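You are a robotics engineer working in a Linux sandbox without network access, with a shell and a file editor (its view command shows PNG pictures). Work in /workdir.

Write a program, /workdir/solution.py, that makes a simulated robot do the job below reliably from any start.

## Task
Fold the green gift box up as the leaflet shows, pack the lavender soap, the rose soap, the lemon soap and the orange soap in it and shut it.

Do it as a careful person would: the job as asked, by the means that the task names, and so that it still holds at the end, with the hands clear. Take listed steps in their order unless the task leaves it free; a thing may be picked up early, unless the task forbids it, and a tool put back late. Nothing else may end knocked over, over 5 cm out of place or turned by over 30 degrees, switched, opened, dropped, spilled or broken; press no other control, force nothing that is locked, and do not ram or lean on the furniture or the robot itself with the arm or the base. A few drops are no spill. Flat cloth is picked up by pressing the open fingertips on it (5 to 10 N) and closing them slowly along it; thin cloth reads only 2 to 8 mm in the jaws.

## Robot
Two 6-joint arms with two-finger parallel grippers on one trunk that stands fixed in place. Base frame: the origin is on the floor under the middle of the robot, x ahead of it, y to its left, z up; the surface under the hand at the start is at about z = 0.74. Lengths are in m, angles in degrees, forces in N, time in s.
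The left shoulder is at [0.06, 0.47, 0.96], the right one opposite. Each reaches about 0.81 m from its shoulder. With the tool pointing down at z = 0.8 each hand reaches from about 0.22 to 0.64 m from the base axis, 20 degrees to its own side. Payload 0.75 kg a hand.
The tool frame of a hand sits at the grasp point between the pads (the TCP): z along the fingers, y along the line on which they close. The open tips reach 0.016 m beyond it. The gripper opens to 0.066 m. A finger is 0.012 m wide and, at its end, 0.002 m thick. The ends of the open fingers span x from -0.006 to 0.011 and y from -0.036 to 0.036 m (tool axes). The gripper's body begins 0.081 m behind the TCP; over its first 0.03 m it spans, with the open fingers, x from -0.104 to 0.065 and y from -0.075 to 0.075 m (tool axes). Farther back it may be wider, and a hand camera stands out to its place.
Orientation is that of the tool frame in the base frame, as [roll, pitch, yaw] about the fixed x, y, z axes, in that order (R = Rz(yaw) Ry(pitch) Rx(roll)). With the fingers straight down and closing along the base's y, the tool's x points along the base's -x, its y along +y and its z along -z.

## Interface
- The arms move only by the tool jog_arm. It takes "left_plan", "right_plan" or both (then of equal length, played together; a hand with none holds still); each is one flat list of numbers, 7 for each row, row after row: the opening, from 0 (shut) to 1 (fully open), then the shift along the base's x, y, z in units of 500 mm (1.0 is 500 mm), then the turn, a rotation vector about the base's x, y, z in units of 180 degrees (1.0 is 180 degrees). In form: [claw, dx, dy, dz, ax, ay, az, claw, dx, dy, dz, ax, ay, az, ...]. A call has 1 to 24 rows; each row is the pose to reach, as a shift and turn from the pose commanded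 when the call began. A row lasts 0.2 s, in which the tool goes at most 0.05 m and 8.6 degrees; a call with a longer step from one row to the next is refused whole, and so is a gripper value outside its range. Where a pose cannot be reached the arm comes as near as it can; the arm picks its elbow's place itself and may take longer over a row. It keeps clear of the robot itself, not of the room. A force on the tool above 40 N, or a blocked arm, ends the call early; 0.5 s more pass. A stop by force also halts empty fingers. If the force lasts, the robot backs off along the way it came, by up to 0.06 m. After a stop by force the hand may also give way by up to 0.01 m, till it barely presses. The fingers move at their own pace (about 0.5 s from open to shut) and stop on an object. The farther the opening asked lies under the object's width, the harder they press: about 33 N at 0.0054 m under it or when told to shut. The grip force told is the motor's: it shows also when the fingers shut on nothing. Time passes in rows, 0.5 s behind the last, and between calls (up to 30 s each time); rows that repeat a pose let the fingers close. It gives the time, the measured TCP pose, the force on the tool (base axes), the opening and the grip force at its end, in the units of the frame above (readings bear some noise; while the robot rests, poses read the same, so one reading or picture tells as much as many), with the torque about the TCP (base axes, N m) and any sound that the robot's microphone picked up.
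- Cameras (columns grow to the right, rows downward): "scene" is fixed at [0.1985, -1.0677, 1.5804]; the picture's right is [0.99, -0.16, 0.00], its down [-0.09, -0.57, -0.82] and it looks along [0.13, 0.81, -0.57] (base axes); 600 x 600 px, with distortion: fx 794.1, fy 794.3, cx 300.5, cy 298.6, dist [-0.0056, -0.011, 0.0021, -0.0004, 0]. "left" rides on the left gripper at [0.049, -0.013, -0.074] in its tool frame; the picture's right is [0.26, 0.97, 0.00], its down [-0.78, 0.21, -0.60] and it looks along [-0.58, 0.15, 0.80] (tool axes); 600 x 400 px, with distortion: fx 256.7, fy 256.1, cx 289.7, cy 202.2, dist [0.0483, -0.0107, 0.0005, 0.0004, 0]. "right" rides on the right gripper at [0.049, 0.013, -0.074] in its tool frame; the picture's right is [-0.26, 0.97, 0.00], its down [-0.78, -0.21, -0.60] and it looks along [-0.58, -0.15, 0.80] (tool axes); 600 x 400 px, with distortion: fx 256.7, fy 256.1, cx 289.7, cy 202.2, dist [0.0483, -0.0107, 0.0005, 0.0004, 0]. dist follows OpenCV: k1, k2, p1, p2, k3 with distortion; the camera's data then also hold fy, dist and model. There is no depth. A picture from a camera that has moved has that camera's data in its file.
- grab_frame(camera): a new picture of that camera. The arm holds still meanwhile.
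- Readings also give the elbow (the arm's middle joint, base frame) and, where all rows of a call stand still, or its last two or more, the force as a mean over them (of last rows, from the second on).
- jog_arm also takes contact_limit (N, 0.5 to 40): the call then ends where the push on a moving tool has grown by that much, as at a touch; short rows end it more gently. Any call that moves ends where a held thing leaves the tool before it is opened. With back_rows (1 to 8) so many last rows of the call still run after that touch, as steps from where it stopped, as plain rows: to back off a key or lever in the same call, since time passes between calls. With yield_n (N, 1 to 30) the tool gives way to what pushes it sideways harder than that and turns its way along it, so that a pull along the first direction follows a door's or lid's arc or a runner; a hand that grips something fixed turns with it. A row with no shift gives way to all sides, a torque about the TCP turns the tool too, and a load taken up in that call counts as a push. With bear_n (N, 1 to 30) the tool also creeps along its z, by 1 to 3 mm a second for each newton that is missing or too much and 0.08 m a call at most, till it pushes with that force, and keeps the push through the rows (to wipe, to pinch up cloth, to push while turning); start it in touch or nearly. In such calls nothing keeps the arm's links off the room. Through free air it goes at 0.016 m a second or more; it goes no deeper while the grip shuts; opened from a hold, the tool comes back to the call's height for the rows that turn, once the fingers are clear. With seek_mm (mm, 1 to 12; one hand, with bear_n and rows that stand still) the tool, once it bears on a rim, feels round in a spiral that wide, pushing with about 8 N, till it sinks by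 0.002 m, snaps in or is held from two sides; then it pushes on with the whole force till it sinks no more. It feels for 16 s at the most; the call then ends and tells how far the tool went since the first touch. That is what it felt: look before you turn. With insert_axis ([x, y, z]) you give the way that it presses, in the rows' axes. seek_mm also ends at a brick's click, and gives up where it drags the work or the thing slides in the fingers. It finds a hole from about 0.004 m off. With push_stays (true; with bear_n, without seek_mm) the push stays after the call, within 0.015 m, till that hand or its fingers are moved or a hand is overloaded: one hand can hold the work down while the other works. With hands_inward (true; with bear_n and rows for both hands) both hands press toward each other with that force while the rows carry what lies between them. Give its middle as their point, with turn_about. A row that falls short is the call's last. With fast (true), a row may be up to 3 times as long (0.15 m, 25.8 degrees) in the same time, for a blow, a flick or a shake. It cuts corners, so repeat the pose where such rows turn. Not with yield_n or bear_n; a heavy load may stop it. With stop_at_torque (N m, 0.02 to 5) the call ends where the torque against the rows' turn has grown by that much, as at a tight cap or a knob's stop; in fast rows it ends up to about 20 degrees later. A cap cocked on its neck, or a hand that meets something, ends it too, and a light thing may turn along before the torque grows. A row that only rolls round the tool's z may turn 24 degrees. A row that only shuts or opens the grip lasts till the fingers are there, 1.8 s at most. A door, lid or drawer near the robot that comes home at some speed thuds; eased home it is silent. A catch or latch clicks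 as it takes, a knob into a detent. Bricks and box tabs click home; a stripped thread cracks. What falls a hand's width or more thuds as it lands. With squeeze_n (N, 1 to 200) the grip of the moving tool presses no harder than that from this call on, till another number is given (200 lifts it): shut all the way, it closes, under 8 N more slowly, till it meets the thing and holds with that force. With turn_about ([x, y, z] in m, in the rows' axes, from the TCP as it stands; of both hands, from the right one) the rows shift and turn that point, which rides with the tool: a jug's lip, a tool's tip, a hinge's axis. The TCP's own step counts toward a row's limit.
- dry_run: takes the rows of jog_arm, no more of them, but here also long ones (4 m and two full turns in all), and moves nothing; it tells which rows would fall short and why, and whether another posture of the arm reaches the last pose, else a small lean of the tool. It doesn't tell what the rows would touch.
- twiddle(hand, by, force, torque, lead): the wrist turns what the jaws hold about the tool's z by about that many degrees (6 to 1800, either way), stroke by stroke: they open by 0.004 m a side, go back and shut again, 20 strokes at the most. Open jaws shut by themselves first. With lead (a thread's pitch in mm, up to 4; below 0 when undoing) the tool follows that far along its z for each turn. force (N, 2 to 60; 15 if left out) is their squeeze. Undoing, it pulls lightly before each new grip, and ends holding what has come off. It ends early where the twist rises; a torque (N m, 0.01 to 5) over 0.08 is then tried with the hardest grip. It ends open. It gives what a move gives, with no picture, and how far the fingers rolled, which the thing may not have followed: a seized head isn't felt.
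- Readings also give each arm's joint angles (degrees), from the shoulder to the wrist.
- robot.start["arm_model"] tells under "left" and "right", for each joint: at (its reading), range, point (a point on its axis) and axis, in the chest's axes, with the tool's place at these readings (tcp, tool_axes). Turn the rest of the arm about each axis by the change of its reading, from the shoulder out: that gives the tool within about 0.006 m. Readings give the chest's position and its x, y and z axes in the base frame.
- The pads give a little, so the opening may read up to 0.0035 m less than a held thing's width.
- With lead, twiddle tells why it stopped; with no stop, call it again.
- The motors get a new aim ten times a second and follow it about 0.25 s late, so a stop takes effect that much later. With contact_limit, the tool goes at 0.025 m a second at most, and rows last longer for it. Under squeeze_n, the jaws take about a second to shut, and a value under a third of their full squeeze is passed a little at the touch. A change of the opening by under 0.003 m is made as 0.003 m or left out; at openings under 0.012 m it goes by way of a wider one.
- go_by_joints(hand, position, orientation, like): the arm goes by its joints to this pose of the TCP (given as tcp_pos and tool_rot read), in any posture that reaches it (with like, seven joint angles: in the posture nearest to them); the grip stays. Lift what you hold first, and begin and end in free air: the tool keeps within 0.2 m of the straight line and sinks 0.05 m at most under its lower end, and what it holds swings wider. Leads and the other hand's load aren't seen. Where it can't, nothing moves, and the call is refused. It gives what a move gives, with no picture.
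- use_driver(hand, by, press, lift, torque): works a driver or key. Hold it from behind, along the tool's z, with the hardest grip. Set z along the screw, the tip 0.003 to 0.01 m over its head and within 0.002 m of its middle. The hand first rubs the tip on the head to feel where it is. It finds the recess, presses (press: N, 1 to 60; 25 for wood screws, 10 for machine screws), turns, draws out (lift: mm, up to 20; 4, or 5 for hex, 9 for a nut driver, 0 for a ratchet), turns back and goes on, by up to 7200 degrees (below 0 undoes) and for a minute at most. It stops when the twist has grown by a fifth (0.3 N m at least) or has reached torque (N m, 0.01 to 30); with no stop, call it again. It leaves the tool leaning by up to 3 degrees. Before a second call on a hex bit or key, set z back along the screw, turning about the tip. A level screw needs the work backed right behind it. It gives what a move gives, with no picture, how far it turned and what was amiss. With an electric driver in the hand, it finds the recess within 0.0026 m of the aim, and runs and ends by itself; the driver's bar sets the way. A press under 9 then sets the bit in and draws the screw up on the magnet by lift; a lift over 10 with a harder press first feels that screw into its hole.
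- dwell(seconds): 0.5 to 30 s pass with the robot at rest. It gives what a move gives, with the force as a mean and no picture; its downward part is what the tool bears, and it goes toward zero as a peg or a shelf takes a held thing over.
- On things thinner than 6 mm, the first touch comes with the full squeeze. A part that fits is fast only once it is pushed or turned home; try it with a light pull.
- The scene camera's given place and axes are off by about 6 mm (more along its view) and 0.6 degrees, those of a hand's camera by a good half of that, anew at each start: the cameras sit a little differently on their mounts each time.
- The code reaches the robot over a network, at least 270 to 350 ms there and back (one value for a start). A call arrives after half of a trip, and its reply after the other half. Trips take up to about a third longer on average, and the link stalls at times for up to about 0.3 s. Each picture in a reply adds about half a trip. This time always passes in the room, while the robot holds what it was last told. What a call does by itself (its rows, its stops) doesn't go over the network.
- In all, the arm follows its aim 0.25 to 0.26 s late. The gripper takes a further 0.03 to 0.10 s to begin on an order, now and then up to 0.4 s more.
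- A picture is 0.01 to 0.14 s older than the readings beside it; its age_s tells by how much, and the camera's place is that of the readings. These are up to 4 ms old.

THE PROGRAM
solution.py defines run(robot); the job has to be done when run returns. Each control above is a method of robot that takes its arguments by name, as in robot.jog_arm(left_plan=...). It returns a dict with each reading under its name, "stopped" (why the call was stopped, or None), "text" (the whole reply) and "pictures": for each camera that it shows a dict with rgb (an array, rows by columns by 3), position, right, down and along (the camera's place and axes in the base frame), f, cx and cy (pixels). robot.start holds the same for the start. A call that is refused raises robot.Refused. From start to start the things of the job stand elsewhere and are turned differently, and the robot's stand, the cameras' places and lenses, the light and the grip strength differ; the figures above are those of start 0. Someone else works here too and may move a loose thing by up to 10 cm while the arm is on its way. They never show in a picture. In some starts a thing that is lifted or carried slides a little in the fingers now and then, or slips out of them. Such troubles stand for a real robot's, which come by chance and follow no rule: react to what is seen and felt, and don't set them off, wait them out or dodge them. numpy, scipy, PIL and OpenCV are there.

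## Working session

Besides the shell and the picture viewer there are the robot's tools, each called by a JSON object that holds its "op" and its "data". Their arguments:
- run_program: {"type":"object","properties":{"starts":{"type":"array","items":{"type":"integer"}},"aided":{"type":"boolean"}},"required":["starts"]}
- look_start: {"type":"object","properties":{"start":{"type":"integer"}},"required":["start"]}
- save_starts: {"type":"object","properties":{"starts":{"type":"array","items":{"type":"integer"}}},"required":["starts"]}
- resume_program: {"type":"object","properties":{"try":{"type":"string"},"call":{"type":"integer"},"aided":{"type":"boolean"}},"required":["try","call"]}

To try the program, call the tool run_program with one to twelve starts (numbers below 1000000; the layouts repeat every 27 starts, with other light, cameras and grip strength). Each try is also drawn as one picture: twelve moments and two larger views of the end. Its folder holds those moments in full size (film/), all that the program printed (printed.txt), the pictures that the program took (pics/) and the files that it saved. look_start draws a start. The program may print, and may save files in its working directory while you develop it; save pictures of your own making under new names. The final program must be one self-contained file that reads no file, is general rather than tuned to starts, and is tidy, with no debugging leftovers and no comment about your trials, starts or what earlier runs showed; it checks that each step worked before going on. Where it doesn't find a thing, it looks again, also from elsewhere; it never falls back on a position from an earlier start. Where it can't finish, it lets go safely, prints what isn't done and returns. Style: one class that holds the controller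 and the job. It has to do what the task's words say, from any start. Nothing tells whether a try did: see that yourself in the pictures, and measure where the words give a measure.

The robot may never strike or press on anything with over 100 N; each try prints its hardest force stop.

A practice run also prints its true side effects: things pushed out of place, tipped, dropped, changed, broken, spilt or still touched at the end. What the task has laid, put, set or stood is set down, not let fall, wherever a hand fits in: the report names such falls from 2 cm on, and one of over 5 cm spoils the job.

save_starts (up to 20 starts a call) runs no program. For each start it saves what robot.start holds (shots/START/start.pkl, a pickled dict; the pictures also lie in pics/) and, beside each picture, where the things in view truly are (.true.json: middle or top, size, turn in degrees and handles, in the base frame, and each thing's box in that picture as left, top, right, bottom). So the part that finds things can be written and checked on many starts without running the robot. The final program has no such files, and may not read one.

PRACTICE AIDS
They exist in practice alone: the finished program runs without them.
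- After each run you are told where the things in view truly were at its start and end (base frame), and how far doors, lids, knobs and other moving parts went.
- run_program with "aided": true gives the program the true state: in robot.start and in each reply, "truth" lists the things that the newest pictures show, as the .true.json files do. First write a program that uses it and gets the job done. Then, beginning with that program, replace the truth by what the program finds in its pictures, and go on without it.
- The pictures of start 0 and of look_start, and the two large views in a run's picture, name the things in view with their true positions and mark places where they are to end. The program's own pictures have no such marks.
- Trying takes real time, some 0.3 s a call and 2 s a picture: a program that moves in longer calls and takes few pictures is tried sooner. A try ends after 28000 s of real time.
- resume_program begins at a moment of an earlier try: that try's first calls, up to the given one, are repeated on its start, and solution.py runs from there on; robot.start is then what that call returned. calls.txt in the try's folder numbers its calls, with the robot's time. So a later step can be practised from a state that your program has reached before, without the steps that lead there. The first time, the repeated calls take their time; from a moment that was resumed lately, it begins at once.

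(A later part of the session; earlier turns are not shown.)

```bash
cd /workdir && cat src/a_head.py src/b_motion.py
```

```text
"""Folds the green gift box from its flat blank, packs the four soaps and shuts it. Lengths are in mm, angles in degrees."""
import itertools
import re
from functools import partial

import cv2
import numpy as np
from scipy import ndimage
from scipy.linalg import block_diag
from scipy.spatial import cKDTree
from scipy.spatial.distance import cdist
from scipy.spatial.transform import Rotation

HANDS = ("left", "right")
OTHER = {"left": "right", "right": "left"}
SHOULDER = {"left": np.array([60, 470, 960.0]), "right": np.array([60, -470, 960.0])}
JOINTS = [0, 1, 3, 4, 5, 6]
STIFFNESS = np.array([3, 2.8, 6.5, 1.0, 0.9, 0.2])
TABLE = 740.0
OPEN = 66.0
TRIES = 8
UP = np.array([0, 0, 1.0])
DOWN = np.diag([-1.0, 1.0, -1.0])

# What is estimated from the pictures: the box's x, y and yaw, the errors of the joints' readings and of the cameras' mounts.
BOX = slice(0, 3)
OFFSET = {"left": slice(3, 9), "right": slice(9, 15), "scene": slice(0, 0)}
MOUNT = {"left": slice(15, 21), "right": slice(21, 27), "scene": slice(27, 33)}
SPREAD = np.r_[1, 1, 1, [1, 1, 1, 2.5, 2.5, 1.5] * 2, [2.5, 2.5, 2.5, 0.3, 0.3, 0.3] * 2, 5, 5, 8, 0.5, 0.5, 0.5]

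# Where the hands look down from: x, y, height, heading and lean. The low places serve while the blank lies flat.
LOOKOUTS = ({"left": (320, 240, 240, -60, -5), "right": (330, -170, 240, 60, 0)},
            {"left": (330, 60, 250, -15, -10), "right": (400, -350, 250, 0, -10)},
            {"left": (400, 300, 260, -50, -10), "right": (340, -80, 260, 10, -10)})
LOW_LOOKOUTS = ({"left": (380, 330, 130, -85, 25), "right": (380, -20, 130, 85, 5)},
                {"left": (380, 80, 130, 55, 5), "right": (330, -220, 130, 40, 25)},
                {"left": (320, 320, 200, 85, -15), "right": (320, 50, 130, -80, -15)})

# Each soap's colour, as the logarithms of its red and blue against its green, and its place in the box.
SOAPS = {"lavender": (0.18 + 0.41j, (36, 31)), "rose": (0.30 + 0.08j, (-36, 31)),
         "lemon": (0.07 - 0.61j, (36, -23)), "orange": (0.38 - 0.52j, (-36, -23))}

# For the panels that are folded over on the table, by the way they point: the hand that lifts one, with its heading and
# lean; the other hand's distance from the crease, its leans and its force; and where the pinned panel is to lie.
STANCES = {(1, 0): ("left", -90, 22, 103, (-12, -19, 21), 20, (355, 30)),
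           (-1, 0): ("right", 90, 20, 103, (42, 0, -21), 16, (405, 20)),
           (0, 1): ("left", 0, 5, 115, (0, -25, 15), 18, (365, 60))}
PACKING = (360, -35, 8)

# The states in which the front wall, the back wall and the lid may be found after work on them.
FRONT_GUESSES = [dict(zip(("front wall", "wall top", "inner wall"), angles))
                 for angles in ((90, 90, 90), (53, 30, 5), (52, 43, 66), (15, 15, 0), (0, 0, 0))]
BACK_GUESSES = [{"base": base, "back wall": wall} for base, wall in ((38, 38), (0, 38), (0, 5))]
LID_GUESSES = [{"back wall": wall, "lid": lid, "lid flap": flap} for wall, lid, flap in ((90, 90, 88), (85, 75, 70), (60, 50, 55), (45, 10, 50))]


def sin(degrees):
    return np.sin(np.radians(degrees))


def cos(degrees):
    return np.cos(np.radians(degrees))


def bearing(vector):
    return np.degrees(np.arctan2(vector[1], vector[0]))


def rot(vector):
    """Rotation matrix of a rotation vector in radians."""
    return cv2.Rodrigues(np.asarray(vector, float))[0]


def log(matrix):
    """Rotation vector, in radians, of a rotation matrix."""
    return Rotation.from_matrix(matrix).as_rotvec()


def yawed(degrees):
    return rot([0, 0, np.radians(degrees)])


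def mirrored(half):
    return half + [(-u, v) for u, v in half[::-1]]


def make_panels():
    """The blank, in mm about the middle of its base: parent, hinge point, way out from it, outline."""
    panels = {
        "base": (None, (0, 76.5), (0, -1), mirrored([(86.5, -76.5), (86.5, 76.5)])),
        "front wall": ("base", (0, -76.5), (0, -1), mirrored([(86.5, -124.75), (86.5, -76.5)])),
        "wall top": ("front wall", (0, -124.75), (0, -1), mirrored([(84, -131.5), (84.3, -124.75)])),
        "inner wall": ("wall top", (0, -131.5), (0, -1), mirrored([(81.2, -178), (84, -131.5)])),
        "back wall": ("base", (0, 76.5), (0, 1), mirrored([(86, 76.5), (86, 124.75)])),
        "lid": ("back wall", (0, 124.75), (0, 1), mirrored([(82.5, 124.75), (82, 267.7)])),
        "lid flap": ("lid", (0, 267.7), (0, 1), mirrored([(76.5, 267.7), (65.2, 307.4)]))}
    for name, sign in (("left", -1), ("right", 1)):
        for part, parent, hinge, way, outline in (
                ("side", "base", (86.5, 0), (1, 0), [(86.5, -73.2), (135, -73.2), (135, 73.2), (86.5, 73.2)]),
                ("front ear", name + " side", (111, -73.2), (0, -1),
                 [(89.5, -73.2), (89.5, -133.4), (123.2, -133.5), (133.2, -113.2), (133, -73.2)]),
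                ("back ear", name + " side", (111, 73.2), (0, 1),
                 [(89.5, 73.2), (132.7, 73.2), (132.8, 109.1), (122.6, 129.2), (89.5, 129.3)]),
                ("tab", "inner wall", (47, -178), (0, -1), [(29, -178), (32, -181), (62, -181), (65, -178)]),
                ("lid wing", "lid", (82, 205), (1, 0),
                 [(82, 131.9), (90.3, 133.6), (100.9, 141.1), (112.5, 157.3), (121.8, 175.5), (121.6, 245.8), (82, 260.9)])):
            hinge, way, *outline = [(sign * u, v) for u, v in [hinge, way] + outline[::sign]]
            panels[f"{name} {part}"] = (parent, hinge, way, outline)
    return panels


PANELS = make_panels()


def folded(angles):
    """Turn and shift of each panel's middle plane in the box's frame, for the given crease angles. The base's own angle
    is how far it is rocked up on its back edge."""
    places = {}
    for name, (parent, hinge, way, _) in PANELS.items():
        frame, shift = places[parent] if parent else (np.eye(3), 1.5 * UP)
        turn = rot(np.array([way[1], -way[0], 0]) * np.radians(angles.get(name, 0)))
        pivot = np.array([*hinge, 0])
        places[name] = (frame @ turn, shift + frame @ (pivot - turn @ pivot))
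    return places


def make_slabs():
    """For each panel: the planes that bound it, points along its edges with their directions, and the same for the
    middles of its cut faces."""
    slabs = {}
    for name, (*_, outline) in PANELS.items():
        corners = np.c_[outline, np.zeros(len(outline))]
        sides = np.roll(corners, -1, 0) - corners
        lengths = np.linalg.norm(sides, axis=1)
        normals = np.cross(sides / lengths[:, None], [0, 0, 1])
        normals *= np.sign(np.sum(normals * (corners - corners.mean(0)), 1))[:, None]
        planes = np.vstack([np.c_[normals, np.sum(normals * corners, 1)], [0, 0, 1, 1.5], [0, 0, -1, 1.5]])
        rim = [(*(corner + side * share + [0, 0, face]), *(side / length))
               for corner, side, length in zip(corners, sides, lengths) for face in (-1.5, 1.5)
               for share in (np.arange(int(length / 3) + 1) + 0.5) / (int(length / 3) + 1)]
        rim = np.array(rim)
        cuts = rim[rim[:, 2] > 0] * [1, 1, 0, 1, 1, 1]
        for other, (parent, hinge, way, _) in PANELS.items():
            if parent and name in (other, parent):
                cuts = cuts[np.abs((cuts[:, :2] - hinge) @ way) > 0.1]
        slabs[name] = planes, rim, cuts
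    return slabs


SLABS = make_slabs()


class GiftBoxPacker:
    """The arms' controller, the reading of the pictures, and the job.

    A pose is a TCP, the tool's axes and an opening. The box's own frame lies in the middle of its base, with its first
    axis toward the right side and its second toward the lid."""

    def __init__(self, robot):
        self.robot, self.reading = robot, robot.start
        self.chain, self.aim, self.bias, self.push = {}, {}, {}, {}
        self.opening, self.goal, self.force, self.strain = {}, {}, {}, {}
        for hand in HANDS:
            model = robot.start["arm_model"][hand]
            chest, axes = SHOULDER[hand] * UP, np.array(model["axis"])[JOINTS]
            self.chain[hand] = dict(
                zero=np.radians(np.array(model["at"])[JOINTS]),
                points=np.array(model["point"])[JOINTS] * 1000 + chest,
                axes=axes / np.linalg.norm(axes, axis=1)[:, None],
                tcp=np.array(model["tcp"]) * 1000 + chest,
                frame=rot(log(np.array(model["tool_axes"]).T)),
                limits=np.radians(np.array(model["range"])[JOINTS]))
            self.aim[hand], self.goal[hand] = self.joints(hand), self.joints(hand)
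            self.bias[hand], self.push[hand], self.strain[hand] = np.zeros((3, 6))
            self.force[hand], self.opening[hand] = np.zeros(3), self.width(hand)
        self.white = {camera: self.cast(picture) for camera, picture in robot.start["pictures"].items()}
        self.state, self.doubt = np.zeros(len(SPREAD)), np.diag(SPREAD ** 2)
        self.angles, self.locked = dict.fromkeys(PANELS, 0.0), set()
        self.views, self.soaps, self.carried = [], {}, None
        self.clicks, self.calibrated = 0, False

    # ---------------------------------------------------------------- the arms

    def joints(self, hand):
        return np.radians(np.array(self.reading[hand + "_joint angles"])[JOINTS])

    def width(self, hand):
        return self.reading[hand + "_width"] * 1000

    def offset(self, hand):
        return np.radians(self.state[OFFSET[hand]])

    def forward(self, hand, q):
        """TCP, tool axes and Jacobian of an arm at the joint angles q."""
        chain = self.chain[hand]
        frame, shift, axes, points = np.eye(3), np.zeros(3), [], []
        for axis, point, angle in zip(chain["axes"], chain["points"], q - chain["zero"]):
            axes.append(frame @ axis)
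            points.append(frame @ point + shift)
            turn = rot(axis * angle)
            shift = shift + frame @ (point - turn @ point)
            frame = frame @ turn
        tcp = frame @ chain["tcp"] + shift
        axes = np.array(axes)
        return tcp, frame @ chain["frame"], np.vstack([np.cross(axes, tcp - points).T, axes.T])

    def inverse(self, hand, tcp, frame, q):
        """Joint angles near q that give a pose."""
        weight = np.array([1, 1, 1, 200, 200, 200.0])
        for _ in range(40):
            at, axes, jacobian = self.forward(hand, q)
            error = np.r_[tcp - at, log(frame @ axes.T)] * weight
            if np.abs(error).max() < 0.01:
                return q
            jacobian = jacobian * weight[:, None]
            step = np.linalg.solve(jacobian.T @ jacobian + np.eye(6), jacobian.T @ error)
            q = np.clip(q + step * min(1, 0.3 / np.abs(step).max()), *self.chain[hand]["limits"].T)
        raise RuntimeError(f"the {hand} hand does not reach {tcp.round()}")

    def reaches(self, hand, pose):
        """Whether a pose leaves the wrist well within reach, and clear of the trunk."""
        wrist = pose[0] - 200 * pose[1][:, 2]
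        return wrist[0] > 250 and 240 < np.linalg.norm(wrist - SHOULDER[hand]) < 590

    def tool(self, hand):
        """The pose that a hand is in."""
        return (*self.forward(hand, self.joints(hand) + self.offset(hand))[:2], self.opening[hand])

    def target(self, hand):
        """The pose that a hand was sent to."""
        return (*self.forward(hand, self.goal[hand] + self.offset(hand))[:2], self.opening[hand])

    def tip(self, hand, finger=0):
        tcp, frame, _ = self.tool(hand)
        return tcp + frame @ [3.5, finger * self.width(hand) / 2, 16]

    def trace(self, hand, way, pace):
        """Joint readings and openings, row by row, along straight legs through the given poses."""
        (tcp, frame, opening), q, rows = self.target(hand), self.goal[hand] + self.offset(hand), []
        for to, axes, width in way:
            turn = log(axes @ frame.T)
            count = int(np.ceil(max(np.linalg.norm(to - tcp) / pace, np.degrees(np.linalg.norm(turn)) / min(6, pace / 3), 1e-3)))
            for k in np.arange(1, count + 1) / count:
                q = self.inverse(hand, tcp + k * (to - tcp), rot(k * turn) @ frame, q)
                rows.append((q - self.offset(hand), opening + k * (width - opening)))
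            tcp, frame, opening = to, axes, width
        return rows

    def move(self, ways, pace=22.0, free=(), forces=None, **options):
        """Takes the hands through poses, pace mm a row, while what their fingertips push with changes to the given
        forces. From the hands that are free of any contact it learns how far their joints lag."""
        forces = forces or {}
        plans = {hand: [(self.goal[hand], self.opening[hand])] for hand in forces}
        plans.update({hand: self.trace(hand, way, pace) for hand, way in ways.items()})
        change = {hand: forces.get(hand, self.force[hand]) - self.force[hand] for hand in plans}
        count = max(max(len(plans[hand]), int(np.linalg.norm(change[hand]) / 4) + 1) for hand in plans)
        last, steps = {hand: (self.aim[hand], self.opening[hand]) for hand in plans}, []
        for k in range(count):
            step = {hand: self.lead(hand, *rows[min(k, len(rows) - 1)], self.force[hand] + change[hand] / count)
                    for hand, rows in plans.items()}
            parts = 1
            for hand in plans:
                (a, axes, _), (b, turned, _) = self.forward(hand, last[hand][0]), self.forward(hand, step[hand][0])
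                parts = int(np.ceil(max(parts, np.linalg.norm(b - a) / 45, np.degrees(np.linalg.norm(log(turned @ axes.T))) / 7.5)))
            for share in np.arange(1, parts + 1) / parts:
                steps.append({hand: [a + share * (b - a) for a, b in zip(last[hand], step[hand])] for hand in plans})
            last = step
        for first in range(0, len(steps), 24):
            self.play(steps[first:first + 24], options)
        for hand in free:
            self.bias[hand] += 0.2 * (self.joints(hand) - self.goal[hand]) * (np.abs(self.push[hand]) == 1)

    def go(self, hand, *way, pace=8, free=False, force=None, **options):
        """Moves one hand."""
        self.move({hand: way}, pace, [hand] if free else [], None if force is None else {hand: force}, **options)

    def lead(self, hand, goal, opening, force):
        """The aim that takes the soft joints to a goal against the arm's weight, their friction and a force."""
        _, axes, jacobian = self.forward(hand, goal)
        lever = (np.cross(jacobian[3:].T, 130 * axes[:, 2])[:, 2] - jacobian[2]) / 1000
        torque = (jacobian[:3].T + np.cross(jacobian[3:].T, 16 * axes[:, 2])) @ force / 1000
        sag = np.array([0, -0.2, 0.35, -0.03, 0.03, 0]) + lever * [0, 3.4, 0, 6.3, 4, 0]
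        band = np.array([0.18, 0.33 + 1.9 * abs(lever[1] - torque[1] / 25), 0.45, 0.17, 0.26, 0.17])
        band *= 1 + 0.02 * np.linalg.norm(force)
        strain = torque / STIFFNESS
        step = np.degrees(goal - self.goal[hand]) + strain - self.strain[hand]
        self.push[hand] = np.clip(self.push[hand] + step / 0.15, -1, 1)
        self.goal[hand], self.opening[hand], self.force[hand], self.strain[hand] = goal, opening, force, strain
        return goal - self.bias[hand] + np.radians(strain - sag + band * self.push[hand]), opening

    def call(self, control, **arguments):
        try:
            self.reading = control(**arguments)
        except self.robot.Refused as refusal:
            raise RuntimeError(str(refusal)) from refusal
        self.clicks += str(self.reading.get("heard")).count("click")

    def play(self, steps, options):
        """Sends rows of joint aims and openings. Where they are cut short, it goes on from where the hands are."""
        arguments = {}
        for hand in steps[0]:
            tcp, frame, _ = self.forward(hand, self.aim[hand])
            flat = []
            for aim, opening in (step[hand] for step in steps):
                to, axes, _ = self.forward(hand, aim)
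                flat += [min(max(opening / OPEN, 0), 1), *((to - tcp) / 500), *(log(axes @ frame.T) / np.pi)]
            arguments[hand + "_plan"] = [float(value) for value in flat]
        self.call(self.robot.jog_arm, **arguments, **options)
        why = self.reading["stopped"] or ("a row fell short" if "short" in self.reading["text"] else "")
        row = re.search(r"row (\d+)", why)
        for hand, (aim, opening) in steps[min(int(row.group(1)), len(steps)) - 1 if row else -1].items():
            self.aim[hand] = aim
            if why:
                self.goal[hand], self.strain[hand], self.push[hand] = self.joints(hand), np.zeros(6), np.zeros(6)
                resting, _ = self.lead(hand, self.joints(hand), opening, np.zeros(3))
                if hand in why or OTHER[hand] not in why:
                    self.aim[hand] = resting
        if why:
            raise RuntimeError(why)

    def anchor(self, hand, pose):
        """Goes to a pose by the joints; the commanded pose is exactly known from then on."""
        tcp, frame, _ = pose
        aim = self.inverse(hand, tcp, frame, self.chain[hand]["zero"])
        self.call(self.robot.go_by_joints, hand=hand, position=(tcp / 1000).tolist(), like=np.insert(np.degrees(aim), 2, 0).tolist(),
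                  orientation=Rotation.from_matrix(frame).as_euler("xyz", degrees=True).tolist())
        self.aim[hand] = aim
        self.goal[hand], self.push[hand] = self.joints(hand), np.zeros(6)
        self.force[hand], self.strain[hand] = np.zeros(3), np.zeros(6)

    def wait(self, seconds):
        self.call(self.robot.dwell, seconds=seconds)
```

```bash
cd /workdir && cat src/c_see.py
```

```text
    # ---------------------------------------------------------------- the pictures

    @property
    def box(self):
        return self.state[BOX]

    def world(self, points, box=None):
        x, y, yaw = self.box if box is None else box
        return np.asarray(points, float) @ yawed(yaw).T + [x, y, TABLE]

    def local(self, points):
        return (np.asarray(points, float) - [*self.box[:2], TABLE]) @ yawed(self.box[2])

    def cast(self, picture):
        """A camera's colour cast, from a picture that shows mostly the table."""
        pixels = picture["rgb"][picture["rgb"].max(2) < 253].astype(float)
        logs = np.log(pixels[pixels.min(1) >= np.percentile(pixels.min(1), 85)] + 8)
        return np.median(logs - logs[:, 1:2], 0)

    def grab(self, camera):
        """A new picture with what is needed of it: its tints, where it shows card or bare table, and the card's edges."""
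        picture = self.robot.grab_frame(camera=camera)["pictures"][camera]
        image = cv2.GaussianBlur(picture["rgb"].astype(np.float32), (0, 0), 0.8)
        logs, light, peak = np.log(image + 8), image.min(2), image.max(2)
        level, tint = np.percentile(light, 93), logs - logs[..., 1:2] - self.white[camera]
        green = ndimage.binary_opening((tint[..., 0] < -0.3) & (tint[..., 2] < -0.1), np.ones((3, 3)))
        bare = (np.abs(tint).max(2) < 0.13) & (light > 0.4 * level) | (peak > 250) & (light > 200)
        view = dict(camera=camera, picture=picture, green=green, bare=bare, place=np.array(picture["position"]) * 1000,
                    tint=(tint[..., 0] + 1j * tint[..., 2]) * (peak > 0.3 * level),
                    axes=rot(log(np.c_[picture["right"], picture["down"], picture["along"]])),
                    joints=self.joints(camera) if camera in HANDS else None)
        slope = np.dstack([cv2.Sobel(image[..., 0], cv2.CV_32F, *order) for order in ((1, 0), (0, 1))]) / 8
        steep = np.linalg.norm(slope, axis=2)
        y, x = np.nonzero(ndimage.binary_dilation(green, iterations=4) & (steep > 4))
        at, normal = np.c_[x, y], slope[y, x] / steep[y, x, None]

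        def beside(field, distance):
            return ndimage.map_coordinates(field.astype(np.float32), (at + distance * normal).T[::-1], order=1)

        before, here, after = beside(steep, -1), steep[y, x], beside(steep, 1)
        keep = (here > before) & (here >= after) & (beside(bare, 4) > 0.6) & (beside(green, -4) > 0.6)
        edges = (at + normal * (0.5 * (before - after) / (before - 2 * here + after - 1e-6))[:, None])[keep]
        step = len(edges) // 500 + 1
        view["edges"], view["normals"] = self.rays(view, edges[::step])[:, :2] * picture["f"], normal[keep][::step]
        brown = (tint[..., 0] - 1.7 * tint[..., 2] > 0.4) & (tint[..., 0] > -0.2) & (image[..., 0] > 0.15 * level)
        brown &= ~ndimage.maximum_filter(ndimage.minimum_filter(brown, 11), 19) & ndimage.maximum_filter(green, 11)
        cuts = np.argwhere(brown)[:, ::-1]
        view["cuts"] = self.rays(view, cuts[::len(cuts) // 300 + 1])[:, :2] * picture["f"]
        return view

    def rays(self, view, pixels):
        picture = view["picture"]
        lens = np.array([[picture["f"], 0, picture["cx"]], [0, picture["fy"], picture["cy"]], [0, 0, 1]])
        if not len(pixels):
            return np.zeros((0, 3))
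        flat = cv2.undistortPoints(np.asarray(pixels, float)[:, None], lens, np.array(picture["dist"], float))[:, 0]
        return np.c_[flat, np.ones(len(flat))]

    def camera(self, view, state):
        """Where the camera of a view truly was, and its axes."""
        mount = state[MOUNT[view["camera"]]]
        place, axes = view["place"] + view["axes"] @ mount[:3], view["axes"] @ rot(np.radians(mount[3:]))
        if view["joints"] is not None:
            tcp, frame, _ = self.forward(view["camera"], view["joints"])
            true_tcp, true_frame, _ = self.forward(view["camera"], view["joints"] + np.radians(state[OFFSET[view["camera"]]]))
            turn = true_frame @ frame.T
            place, axes = true_tcp + turn @ (place - tcp), turn @ axes
        return place, axes

    def sample(self, view, field, points):
        """A field's values where a picture shows the given points, and zero where it does not."""
        (place, axes), picture = self.camera(view, self.state), view["picture"]
        x, y, z = np.moveaxis((points - place) @ axes, -1, 0)
        z = np.maximum(z, 1)
        square = np.minimum((x * x + y * y) / (z * z), 3)
        scale = picture["f"] * (1 + square * (picture["dist"][0] + square * picture["dist"][1])) / z
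        rows, columns = y * scale + picture["cy"] + 1.5, x * scale + picture["cx"] + 1.5
        return np.pad(field, 1)[np.clip(rows, 0, field.shape[0] + 1).astype(int), np.clip(columns, 0, field.shape[1] + 1).astype(int)]

    def seen_from(self, view, state, angles):
        """Each panel's turn and shift in the camera's frame."""
        place, axes = self.camera(view, state)
        turn, shift = axes.T @ yawed(state[2]), axes.T @ ([*state[:2], TABLE] - place)
        return {name: (turn @ frame, turn @ origin + shift) for name, (frame, origin) in folded(angles).items()}

    def depths(self, panels, rays):
        """How far ahead each of a camera's rays meets the first panel."""
        first = np.full(len(rays), np.inf)
        for name, (frame, shift) in panels.items():
            planes = SLABS[name][0]
            normals = planes[:, :3] @ frame.T
            rate = normals @ rays.T
            depth = (planes[:, 3] + normals @ shift)[:, None] / (rate + 1e-12)
            enter, leave = np.where(rate < 0, depth, 0).max(0), np.where(rate < 0, np.inf, depth).min(0)
            first = np.minimum(first, np.where(enter < leave, enter, np.inf))
        return first

    def moved(self, panels, owners, points):
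        frames, shifts = (np.array(part)[owners] for part in zip(*panels.values()))
        return np.einsum("nij,nj->ni", frames, points) + shifts

    def lines(self, view, panels, kind):
        """The panels' outline (kind 1) or cut faces (kind 2) as a camera would see them: owner, point, pixel, normal."""
        focus = view["picture"]["f"]
        owners = np.concatenate([np.full(len(SLABS[name][kind]), k) for k, name in enumerate(panels)])
        rim = np.vstack([SLABS[name][kind] for name in panels])
        points, ways = self.moved(panels, owners, rim[:, :3]), self.moved(panels, owners, rim[:, :3] + rim[:, 3:])
        keep = points[:, 2] > 0.45 * np.linalg.norm(points, axis=1)
        owners, rim, points, ways = owners[keep], rim[keep], points[keep], ways[keep]
        rays = points / points[:, 2:]
        normals = np.cross(ways / ways[:, 2:] - rays, UP)
        normals /= np.linalg.norm(normals, axis=1)[:, None] + 1e-12
        if kind == 1:
            ahead, behind = (self.depths(panels, rays + normals * sign * 0.25 / focus) < np.inf for sign in (1, -1))
            normals[ahead] *= -1
            keep = ahead != behind
        else:
            keep = self.depths(panels, rays) > points[:, 2] - 2
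        return owners[keep], rim[keep, :3], rays[keep, :2] * focus, normals[keep, :2]

    def matches(self, view, panels, scale):
        """Pairs the edges and cut faces in a picture with the nearest ones of the panels."""
        found = []
        for kind, seen, facing, worth in ((1, view["edges"], view["normals"], 1), (2, view["cuts"], 0 * view["cuts"], 0.4)):
            owners, points, pixels, normals = self.lines(view, panels, kind)
            if len(pixels) and len(seen):
                stretch = (15 + 2 * scale) * (kind == 1)
                apart, nearest = cKDTree(np.c_[pixels, stretch * normals]).query(np.c_[seen, stretch * facing])
                found.append((seen, owners[nearest], points[nearest], normals[nearest],
                              worth * (apart < 10 + 3 * scale), np.full(len(seen), scale + 2.0 * (kind == 2))))
        return [np.concatenate(part) for part in zip(*found)]

    def fit(self, views, angles, loose, doubt):
        """Fits the state and the loose creases, each with its spread, to the outlines seen."""
        size = len(self.state)
        prior = np.r_[self.state, [angles[name] for name in loose]]
        trust = block_diag(np.linalg.inv(doubt), np.diag(np.array(list(loose.values()), float) ** -2))
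        values, indices = prior.copy(), np.arange(len(prior))

        def creases(trial):
            return {**angles, **dict(zip(loose, trial[size:]))}

        for scale in np.repeat((25, 12, 6, 3, 1.5, 1, 1), 2):
            known, pull = trust.copy(), trust @ (prior - values)
            for view in views:
                matches = self.matches(view, self.seen_from(view, values, creases(values)), scale)
                if not matches:
                    continue
                seen, owners, points, normals, worth, width = matches

                def miss(trial):
                    at = self.moved(self.seen_from(view, trial, creases(trial)), owners, points)
                    return np.sum((seen - at[:, :2] / at[:, 2:] * view["picture"]["f"]) * normals, 1)

                error, slopes = miss(values), np.zeros((len(seen), len(values)))
                for k in np.r_[indices[BOX], indices[MOUNT[view["camera"]]], indices[OFFSET[view["camera"]]], indices[size:]]:
                    slopes[:, k] = (error - miss(values + 0.02 * (indices == k))) / 0.02
                weight = worth / (1 + (error / width) ** 2) ** 2 / (12 * min(scale, 3) ** 2)
                known += slopes.T @ (slopes * weight[:, None])
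                pull += slopes.T @ (error * weight)
            values += np.linalg.solve(known, pull)
        return values[:size], np.linalg.inv(known)[:size, :size], creases(values)

    def misfit(self, views, state, angles):
        """The share of the card's pixels that a state and crease angles do not explain. Green things apart from the
        box and white things inside it do not count."""
        wrong = total = 40
        for view in views:
            y, x = np.mgrid[:view["green"].shape[0]:5, :view["green"].shape[1]:5].reshape(2, -1)
            covered = self.depths(self.seen_from(view, state, angles), self.rays(view, np.c_[x, y])) < np.inf
            for mask, right in ((view["green"], covered), (view["bare"], ~covered)):
                patch = ndimage.label(mask)[0][y, x]
                share = np.bincount(patch, right) / np.maximum(np.bincount(patch), 1)
                amiss = np.sum((patch > 0) & (share[patch] > 0.1) & ~right)
                wrong, total = wrong + amiss, total + amiss
            total += np.sum(covered & view["green"][y, x])
        return wrong / total

    def stray(self, views, state, angles):
        """The share of the cut faces in pictures that lie where the box would have none."""
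        apart = [cdist(view["cuts"], self.lines(view, self.seen_from(view, state, angles), 2)[2]).min(1, initial=99) for view in views]
        return np.mean(np.r_[np.concatenate(apart), [0] * 30] > 4)

    def explain(self, views, guesses, moved, limit):
        """Fits the box to pictures, starting from each guess of some creases in turn, and takes the best fit over if it
        is good enough."""
        doubt = self.doubt + np.diag(np.r_[moved, moved, moved / 4, [0.05] * 12, [0] * 18] ** 2)
        loose = {name: 6 for name, angle in self.angles.items() if abs(angle) > 3 and name not in self.locked}
        fits = [self.fit(views, {**self.angles, **guess}, {**loose, **dict.fromkeys(guess, 12)}, doubt) for guess in guesses or [{}]]
        misfits = [self.misfit(views, state, angles) for state, _, angles in fits]
        self.note(misfits=misfits, fits=fits)
        if min(misfits) < limit:
            scores = [misfit + 0.06 * self.stray(views, state, angles) + 3e-5 * sum(abs(angles[name] - self.angles[name]) for name in PANELS)
                      for misfit, (state, _, angles) in zip(misfits, fits)]
            self.state, self.doubt, self.angles = fits[np.argmin(scores)]
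        return min(misfits) < limit

    def look(self, hand, guesses=(), moved=6):
        """Measures the box from near by with a hand's camera."""
        if not self.explain([self.grab(hand)], guesses, moved, 0.25):
            raise RuntimeError("the box is not as it was")

    def search(self, views):
        """Puts the box where on the table its panels cover the most card and the least bare table."""
        points = []
        for name, (frame, shift) in folded(self.angles).items():
            rim = SLABS[name][1][::16, :3]
            points.extend((0.85 * rim + 0.15 * rim.mean(0)) @ frame.T + shift)
        grid, best = np.mgrid[200:620:10, -160:380:10, :1].reshape(3, -1).T, -np.inf
        for yaw in range(-70, 71, 5):
            cloud = self.world(points, (0, 0, yaw)) + grid[:, None]
            score = sum(self.sample(view, view["green"].astype(int) - view["bare"], cloud).sum(1) for view in views)
            if score.max() > best:
                best, self.box[:] = score.max(), (*grid[score.argmax(), :2], yaw)

    def learn(self, miss, noise):
        """Corrects the state by a measurement, given as what any state misses it by. Wild ones are left out."""
        error = miss(self.state)
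        slopes = np.array([error - miss(self.state + 0.02 * unit) for unit in np.eye(len(self.state))]).T / 0.02
        trust = np.linalg.inv(slopes @ self.doubt @ slopes.T + noise ** 2 * np.eye(len(error)))
        self.note(learnt=(error, trust))
        if error @ trust @ error < 25:
            gain = self.doubt @ slopes.T @ trust
            self.state, self.doubt = self.state + gain @ error, self.doubt - gain @ slopes @ self.doubt

    def feel(self, hand, height):
        """Takes in that the lowest corner of a hand's fingers rests on a surface."""
        corners = np.array([(x, sign * (self.width(hand) / 2 + 2), 16) for x in (-1, 8) for sign in (1, -1)])

        def miss(state):
            tcp, frame, _ = self.forward(hand, self.joints(hand) + np.radians(state[OFFSET[hand]]))
            return np.array([TABLE + height - tcp[2] - (corners @ frame[2]).min()])
        self.learn(miss, 1)

    def sight_fingers(self, hand, views):
        """Takes in where a hand's camera sees the corners of its open fingertips."""
        view = next(view for view in views if view["camera"] == hand)
        light = np.max([other["picture"]["rgb"].max(2) for other in views if other["camera"] == hand], 0)
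        light, picture = cv2.GaussianBlur(light.astype(np.float32), (0, 0), 0.8), view["picture"]
        for sign in (1, -1):
            def ray(state):
                tcp, frame, _ = self.forward(hand, view["joints"] + np.radians(state[OFFSET[hand]]))
                place, axes = self.camera(view, state)
                point = (tcp + frame @ [8.3, sign * 33.7, 16] - place) @ axes
                return point[:2] / point[2]
            x, y = (ray(self.state) * picture["f"] + [picture["cx"] - 35, picture["cy"] - 35]).astype(int)
            patch = light[y:y + 70, x:x + 70]
            dark = np.argwhere(ndimage.binary_opening(patch < 1.3 * np.percentile(patch, 10) + 12))[:, ::-1] + [x, y]
            ahead = dark @ [-sign * (1 if (sign < 0) == (hand == "left") else 0.3), -1]
            seen = self.rays(view, [dark[np.argsort(-ahead)[:3]].mean(0)])[0, :2]
            self.learn(lambda state: (seen - ray(state)) * picture["f"], 1.5)

    def soaps_in(self, view, floor=0):
        """The x, y and yaw of each soap that a picture shows whole: two ends of its colour that span its size."""
        (place, axes), found = self.camera(view, self.state), {}
        for name, (colour, _) in SOAPS.items():
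            ratio = view["tint"] / colour
            patches = ndimage.label(ndimage.binary_opening((ratio.real > 0.5) & (np.abs(np.angle(ratio, deg=True)) < 15)))[0]
            sizes, ends, best = np.bincount(patches.ravel()), [], 7
            for label in [label for label in np.argsort(-sizes)[:9] if label and sizes[label] > 25]:
                rays = self.rays(view, np.argwhere(patches == label)[:, ::-1]) @ axes.T
                if rays[:, 2].max() < -0.3:
                    ends.append((place + rays * (TABLE + floor + 9 - place[2]) / rays[:, 2:])[:, :2].astype(np.float32))
            for one, other in itertools.combinations(ends, 2):
                centre, size, yaw = cv2.minAreaRect(np.vstack([one, other]))
                between = yawed(yaw)[:2, :2].T @ (one.mean(0) - other.mean(0))
                if abs(between[1]) > abs(between[0]):
                    size, between, yaw = size[::-1], between[::-1], yaw + 90
                flanks = np.abs(yawed(yaw)[:2, :2].T @ (centre - place[:2])) * 18 / (place[2] - TABLE - floor - 9)
                miss = np.abs(size - 0.85 * flanks - (59, 39)).max()
                if miss < best and 40 < abs(between[0]) < 58 and abs(between[1]) < 5:
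                    best, found[name] = miss, np.array([*centre, (yaw + 90) % 180 - 90])
        return found
```

```bash
cd /workdir && cat src/d_hands.py
```

```text
    # ---------------------------------------------------------------- the hands at the table

    def place(self, point, heading, side=0, back=0, opening=0, finger=0):
        """The pose that puts the end of a finger on a point, with the hand leaning sideways and back."""
        frame = yawed(heading) @ DOWN @ rot([np.radians(side), 0, 0]) @ rot([0, -np.radians(back), 0])
        return point + 4.5 * abs(sin(back)) * UP - frame @ [3.5, finger * opening / 2, 16], frame, opening

    def pose(self, point, heading, *lean, **grip):
        """The same in the box's frame."""
        return self.place(self.world(point), self.box[2] + heading, *lean, **grip)

    def natural(self, hand, point):
        """A pose for the shut fingertips that leans toward the hand's shoulder as far as the reach asks."""
        way = (point - SHOULDER[hand])[:2]
        return self.place(point, bearing(way), 0, np.degrees(np.arcsin(np.clip((np.linalg.norm(way) - 558) / 216, sin(10), 0.8))))

    def shifted(self, pose, height):
        return (pose[0] + height * UP, *pose[1:])

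    def above(self, hand, pose, height=110):
        """The way up from where a hand is and over to above a pose."""
        return [self.shifted(end, max(TABLE + height - end[0][2], 0)) for end in (self.target(hand), pose)]

    def lookout(self, hand, spots=LOOKOUTS[0]):
        x, y, height, heading, back = spots[hand]
        return self.place(np.array([x, y, TABLE + height]), heading, 0, back, OPEN)

    def rest(self, spots=LOOKOUTS[0]):
        self.move({hand: self.above(hand, self.lookout(hand, spots), 130) for hand in HANDS}, 40, HANDS)

    def survey(self, guesses=(), soaps=()):
        """Looks down on the table, also from elsewhere, until the box and the soaps asked for are found."""
        found = False
        for spots in LOOKOUTS:
            self.rest(spots)
            views = [self.grab(hand) for hand in HANDS]
            if not found:
                found = self.box.any() and self.explain(views, guesses, 12, 0.06)
            if not found:
                self.search(views)
                found = self.explain(views, guesses, 20, 0.1 if spots is LOOKOUTS[0] else 0.2)
            if any(name not in self.soaps for name in soaps):
                views.insert(0, self.grab("scene"))
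            self.views = views + self.views[:10]
            for view in views:
                self.soaps.update(self.soaps_in(view))
            self.note(survey=found)
            if found and all(name in self.soaps for name in soaps):
                return
        raise RuntimeError("a soap is not to be seen" if found else "the box is not to be seen")

    def recover(self):
        """Puts down or lets go of what the hands hold, and takes them clear."""
        def attempt(action, *arguments, **options):
            try:
                action(*arguments, **options)
            except RuntimeError as trouble:
                print(f"While letting go: {trouble}")
        if self.carried is not None and self.width("right") > 12:
            attempt(self.put_down, self.carried, 74)
        self.carried = None
        for hand in HANDS:
            tcp, frame, opening = self.tool(hand)
            opening = max(opening, min(self.width(hand) + 10, OPEN)) if self.width(hand) > 1.5 else opening
            attempt(self.go, hand, (tcp, frame, opening), force=np.zeros(3), squeeze_n=200)
            attempt(self.go, hand, (tcp - 45 * frame[:, 2], frame, opening))
        for hand in HANDS:
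            attempt(self.go, hand, self.above(hand, self.target(hand), 170)[0], pace=20)
        for hand in HANDS:
            attempt(self.anchor, hand, self.lookout(hand))

    def bear(self, force, *hands):
        self.move({}, forces=dict.fromkeys(hands, -force * UP))

    def press(self, poses, force, height=3):
        """Sets fingertips down on something of a known height, and presses on it."""
        self.move({hand: self.above(hand, pose) + [self.shifted(pose, 25)] for hand, pose in poses.items()}, 30, poses)
        self.move({hand: [pose] for hand, pose in poses.items()}, 7)
        self.bear(force, *poses)
        for hand in poses:
            self.feel(hand, height)

    def release(self, *hands):
        poses = {hand: self.tool(hand) for hand in hands}
        self.move({hand: [pose] for hand, pose in poses.items()}, forces=dict.fromkeys(hands, np.zeros(3)))
        self.move({hand: [self.shifted(pose, by) for by in (3, 12, 40)] for hand, pose in poses.items()}, 10)

    def hold(self, hand, spot, lean, force):
        """Pins the box under a hand's shut fingertips."""
        self.press({hand: self.pose((*spot, 3), *lean)}, force)

    def draw(self, hand, goal):
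        """Draws the box to a place under the fingertips that pin it."""
        force, start, shift, (tcp, frame, _) = self.force[hand], self.tip(hand)[:2], goal - self.box[:2], self.target(hand)
        if np.linalg.norm(shift) > 6:
            self.go(hand, (tcp + [*shift, 0], frame, 0), force=np.array([*(3 * shift / np.linalg.norm(shift)), -10]))
            self.move({}, forces={hand: force})
            self.box[:2] += self.tip(hand)[:2] - start

    def slide(self, goal, spots):
        """Slides the box to a pose under fingertips pressed on the given spots."""
        self.press({hand: self.natural(hand, self.world((*spot, 3))) for hand, spot in spots.items()}, 8)
        count = int(np.abs((goal - self.box) * [1, 1, 3]).max() / 12) + 1
        boxes = np.linspace(self.box, goal, count + 1)[1:]
        self.move({hand: [self.natural(hand, self.world((*spot, 3), box)) for box in boxes] for hand, spot in spots.items()})
        self.box[:] = goal
        self.release(*spots)

    def bring(self, goal, slack):
        """Clears the room round a pose, and slides the box to within some slack of it."""
        spots = (160, -150) if self.angles["front wall"] < 10 else (200, -25)
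        for _ in range(6):
            self.clear_room()
            miss = goal - self.box
            if (np.abs(miss) < slack).all():
                return
            turning = abs(miss[2]) > slack[2]
            unturned = np.array([min(goal[0], self.box[0]) if turning and abs(miss[2]) > 15 else goal[0], goal[1], self.box[2]])
            if np.linalg.norm(unturned - self.box) > 70 or not turning:
                spot = (0, 205 if self.angles["base"] > 15 else 25)
                y = self.world((*spot, 0))[1]
                unturned[1] = unturned[1] if y > -50 else min(unturned[1], self.box[1] - y)
                self.slide(unturned, {"left" if y > -50 else "right": spot})
            else:
                self.slide(goal + 0.2 * miss * UP, {hand: (np.clip(300 - self.world((0, v, 0))[0], 0, 65), v) for hand, v in zip(HANDS, spots)})
            self.survey()
        raise RuntimeError("the box does not slide into place")

    # ---------------------------------------------------------------- the soaps

    def on_soap(self, soap, height, opening=0):
        """The pose whose fingertips are on either side of a soap, at a height."""
        return self.place(np.array([*soap[:2], TABLE + height]), soap[2], opening=opening)

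    def footprint(self, soap, fingers=False):
        points = [(u, v, 0) for u in range(-30, 31, 12) for v in (-20, -7, 7, 20)] + fingers * [(0, 38, 0), (0, -38, 0)]
        return self.world(points, soap)

    def in_reach(self, soap):
        return self.reaches("right", self.on_soap(soap, 6))

    def is_aside(self, soap):
        return self.footprint(soap)[:, 1].max() < -300 and self.in_reach(soap)

    def free_spot(self, name):
        """A bare place for a soap, clear of the folding and of the other soaps."""
        others = [soap for other, soap in self.soaps.items() if other != name]
        for yaw, y, x in itertools.product((0, 45, -45, 90), (-350, -365, -335, -380, -395), range(300, 620, 10)):
            spot = np.array([x, y, yaw], float)
            room = self.footprint(spot, True)
            gaps = [min(cdist(room, self.footprint(soap)).min(), cdist(room[:-2], self.footprint(soap, True)).min()) for soap in others]
            if (min(gaps, default=99) > 16 and self.is_aside(spot)
                    and np.mean(sum(self.sample(view, view["bare"], room) for view in self.views) > 0) > 0.95):
                return spot
        raise RuntimeError(f"there is no room for the {name} soap")

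    def approach(self, name):
        """Looks at a soap from near by, wherever it now is. One that lies too far off is drawn nearer under a fingertip."""
        for _ in range(7):
            if name not in self.soaps:
                self.survey(soaps=[name])
            thought = self.soaps.pop(name)
            hand = "right" if np.linalg.norm((thought - SHOULDER["right"])[:2]) < 690 or thought[1] < 15 else "left"
            if np.linalg.norm(self.target(OTHER[hand])[0][:2] - thought[:2]) < 300:
                self.rest({hand: LOOKOUTS[0][hand], OTHER[hand]: (320, SHOULDER[OTHER[hand]][1] * 0.7, 210, 0, -10)})
            way = (thought - SHOULDER[hand])[:2]
            beyond = way * max(1 - 585 / np.linalg.norm(way), 0)
            hover = self.on_soap((*(thought[:2] - beyond), bearing(way) if np.linalg.norm(beyond) > 6 else thought[2]), 80, OPEN)
            self.go(hand, *self.above(hand, hover, 96), pace=40, free=True)
            self.soaps.update(self.soaps_in(self.grab(hand)))
            self.note(soap=name)
            soap = self.soaps.get(name)
            if soap is None or np.linalg.norm(soap[:2] - thought[:2]) > 20:
                continue
            if hand == "right" and self.in_reach(soap):
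                soap[2] = thought[2] + (soap[2] - thought[2] + 90) % 180 - 90
                return
            shift = (min(soap[0], 510), -25) - soap[:2] if hand == "left" else -way * (1 - 560 / np.linalg.norm(way))
            poses = [self.natural(hand, np.array([*point, TABLE + 18])) for point in np.linspace(soap[:2], soap[:2] + shift, 6)]
            self.press({hand: poses[0]}, 5, 18)
            self.go(hand, *poses[1:], pace=12)
            self.release(hand)
            soap[:2] += shift
        raise RuntimeError(f"the {name} soap cannot be got at")

    def pick_up(self, name):
        soap = self.soaps.pop(name)
        self.go("right", self.on_soap(soap, 40, 62), pace=25, free=True)
        self.go("right", self.on_soap(soap, 6, 62), pace=12)
        self.go("right", self.on_soap(soap, 6), squeeze_n=15)
        self.note(("soap", round(self.width("right"), 1)), "right")
        if not 34 < self.width("right") < 46:
            raise RuntimeError(f"the {name} soap is not between the fingers")
        self.carried = soap
        self.go("right", self.on_soap(soap, 40), pace=15)

    def put_down(self, spot, height, floor=0):
        """Carries the soap over to a spot at a height, sets it down and lets go."""
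        self.go("right", *self.above("right", self.on_soap(spot, height), height + 16), pace=30)
        if self.width("right") < 12:
            raise RuntimeError("the soap has slipped out")
        self.go("right", self.on_soap(spot, floor + 5), pace=10)
        self.go("right", self.on_soap(spot, floor + 5, 47), squeeze_n=200)
        self.carried = None
        self.go("right", self.on_soap(spot, 30, 47), self.on_soap(spot, 85, 47), pace=15)

    def clear_room(self):
        """Lays aside the soaps that are in the way of the folding."""
        for _ in range(10):
            if len(self.soaps) < len(SOAPS):
                self.survey(soaps=SOAPS)
            names = [name for name, soap in self.soaps.items() if not (self.is_aside(soap) or self.is_packed(name))]
            if not names:
                return
            name = min(names, key=lambda name: self.soaps[name][1])
            self.approach(name)
            if not self.is_aside(self.soaps[name]):
                spot = self.free_spot(name)
                self.pick_up(name)
                self.put_down(spot, 40)
                self.soaps[name] = spot
            if all(map(self.is_aside, self.soaps.values())):
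                self.survey(soaps=SOAPS)
        raise RuntimeError("the soaps do not stay aside")

    def pack(self, name):
        """Puts a soap in its place in the box, and looks that it lies there."""
        self.place_tray()
        self.approach(name)
        if not self.is_packed(name):
            self.pick_up(name)
            self.go("right", self.shifted(self.target("right"), 30), self.pose((0, -125, 80), 0), pace=30)
            self.look("right", moved=4)
            spot = np.array([*self.world((*SOAPS[name][1], 0))[:2], self.box[2]])
            self.put_down(spot, 70, 3)
            self.go("right", self.on_soap(spot, 90, OPEN))
            self.soaps.update(self.soaps_in(self.grab("right"), 3))
            self.note(soap=name)

    def is_packed(self, name):
        return bool(self.locked) and name in self.soaps and (np.abs(self.local(self.footprint(self.soaps[name]))[:, :2]) < (88, 76)).all()
```

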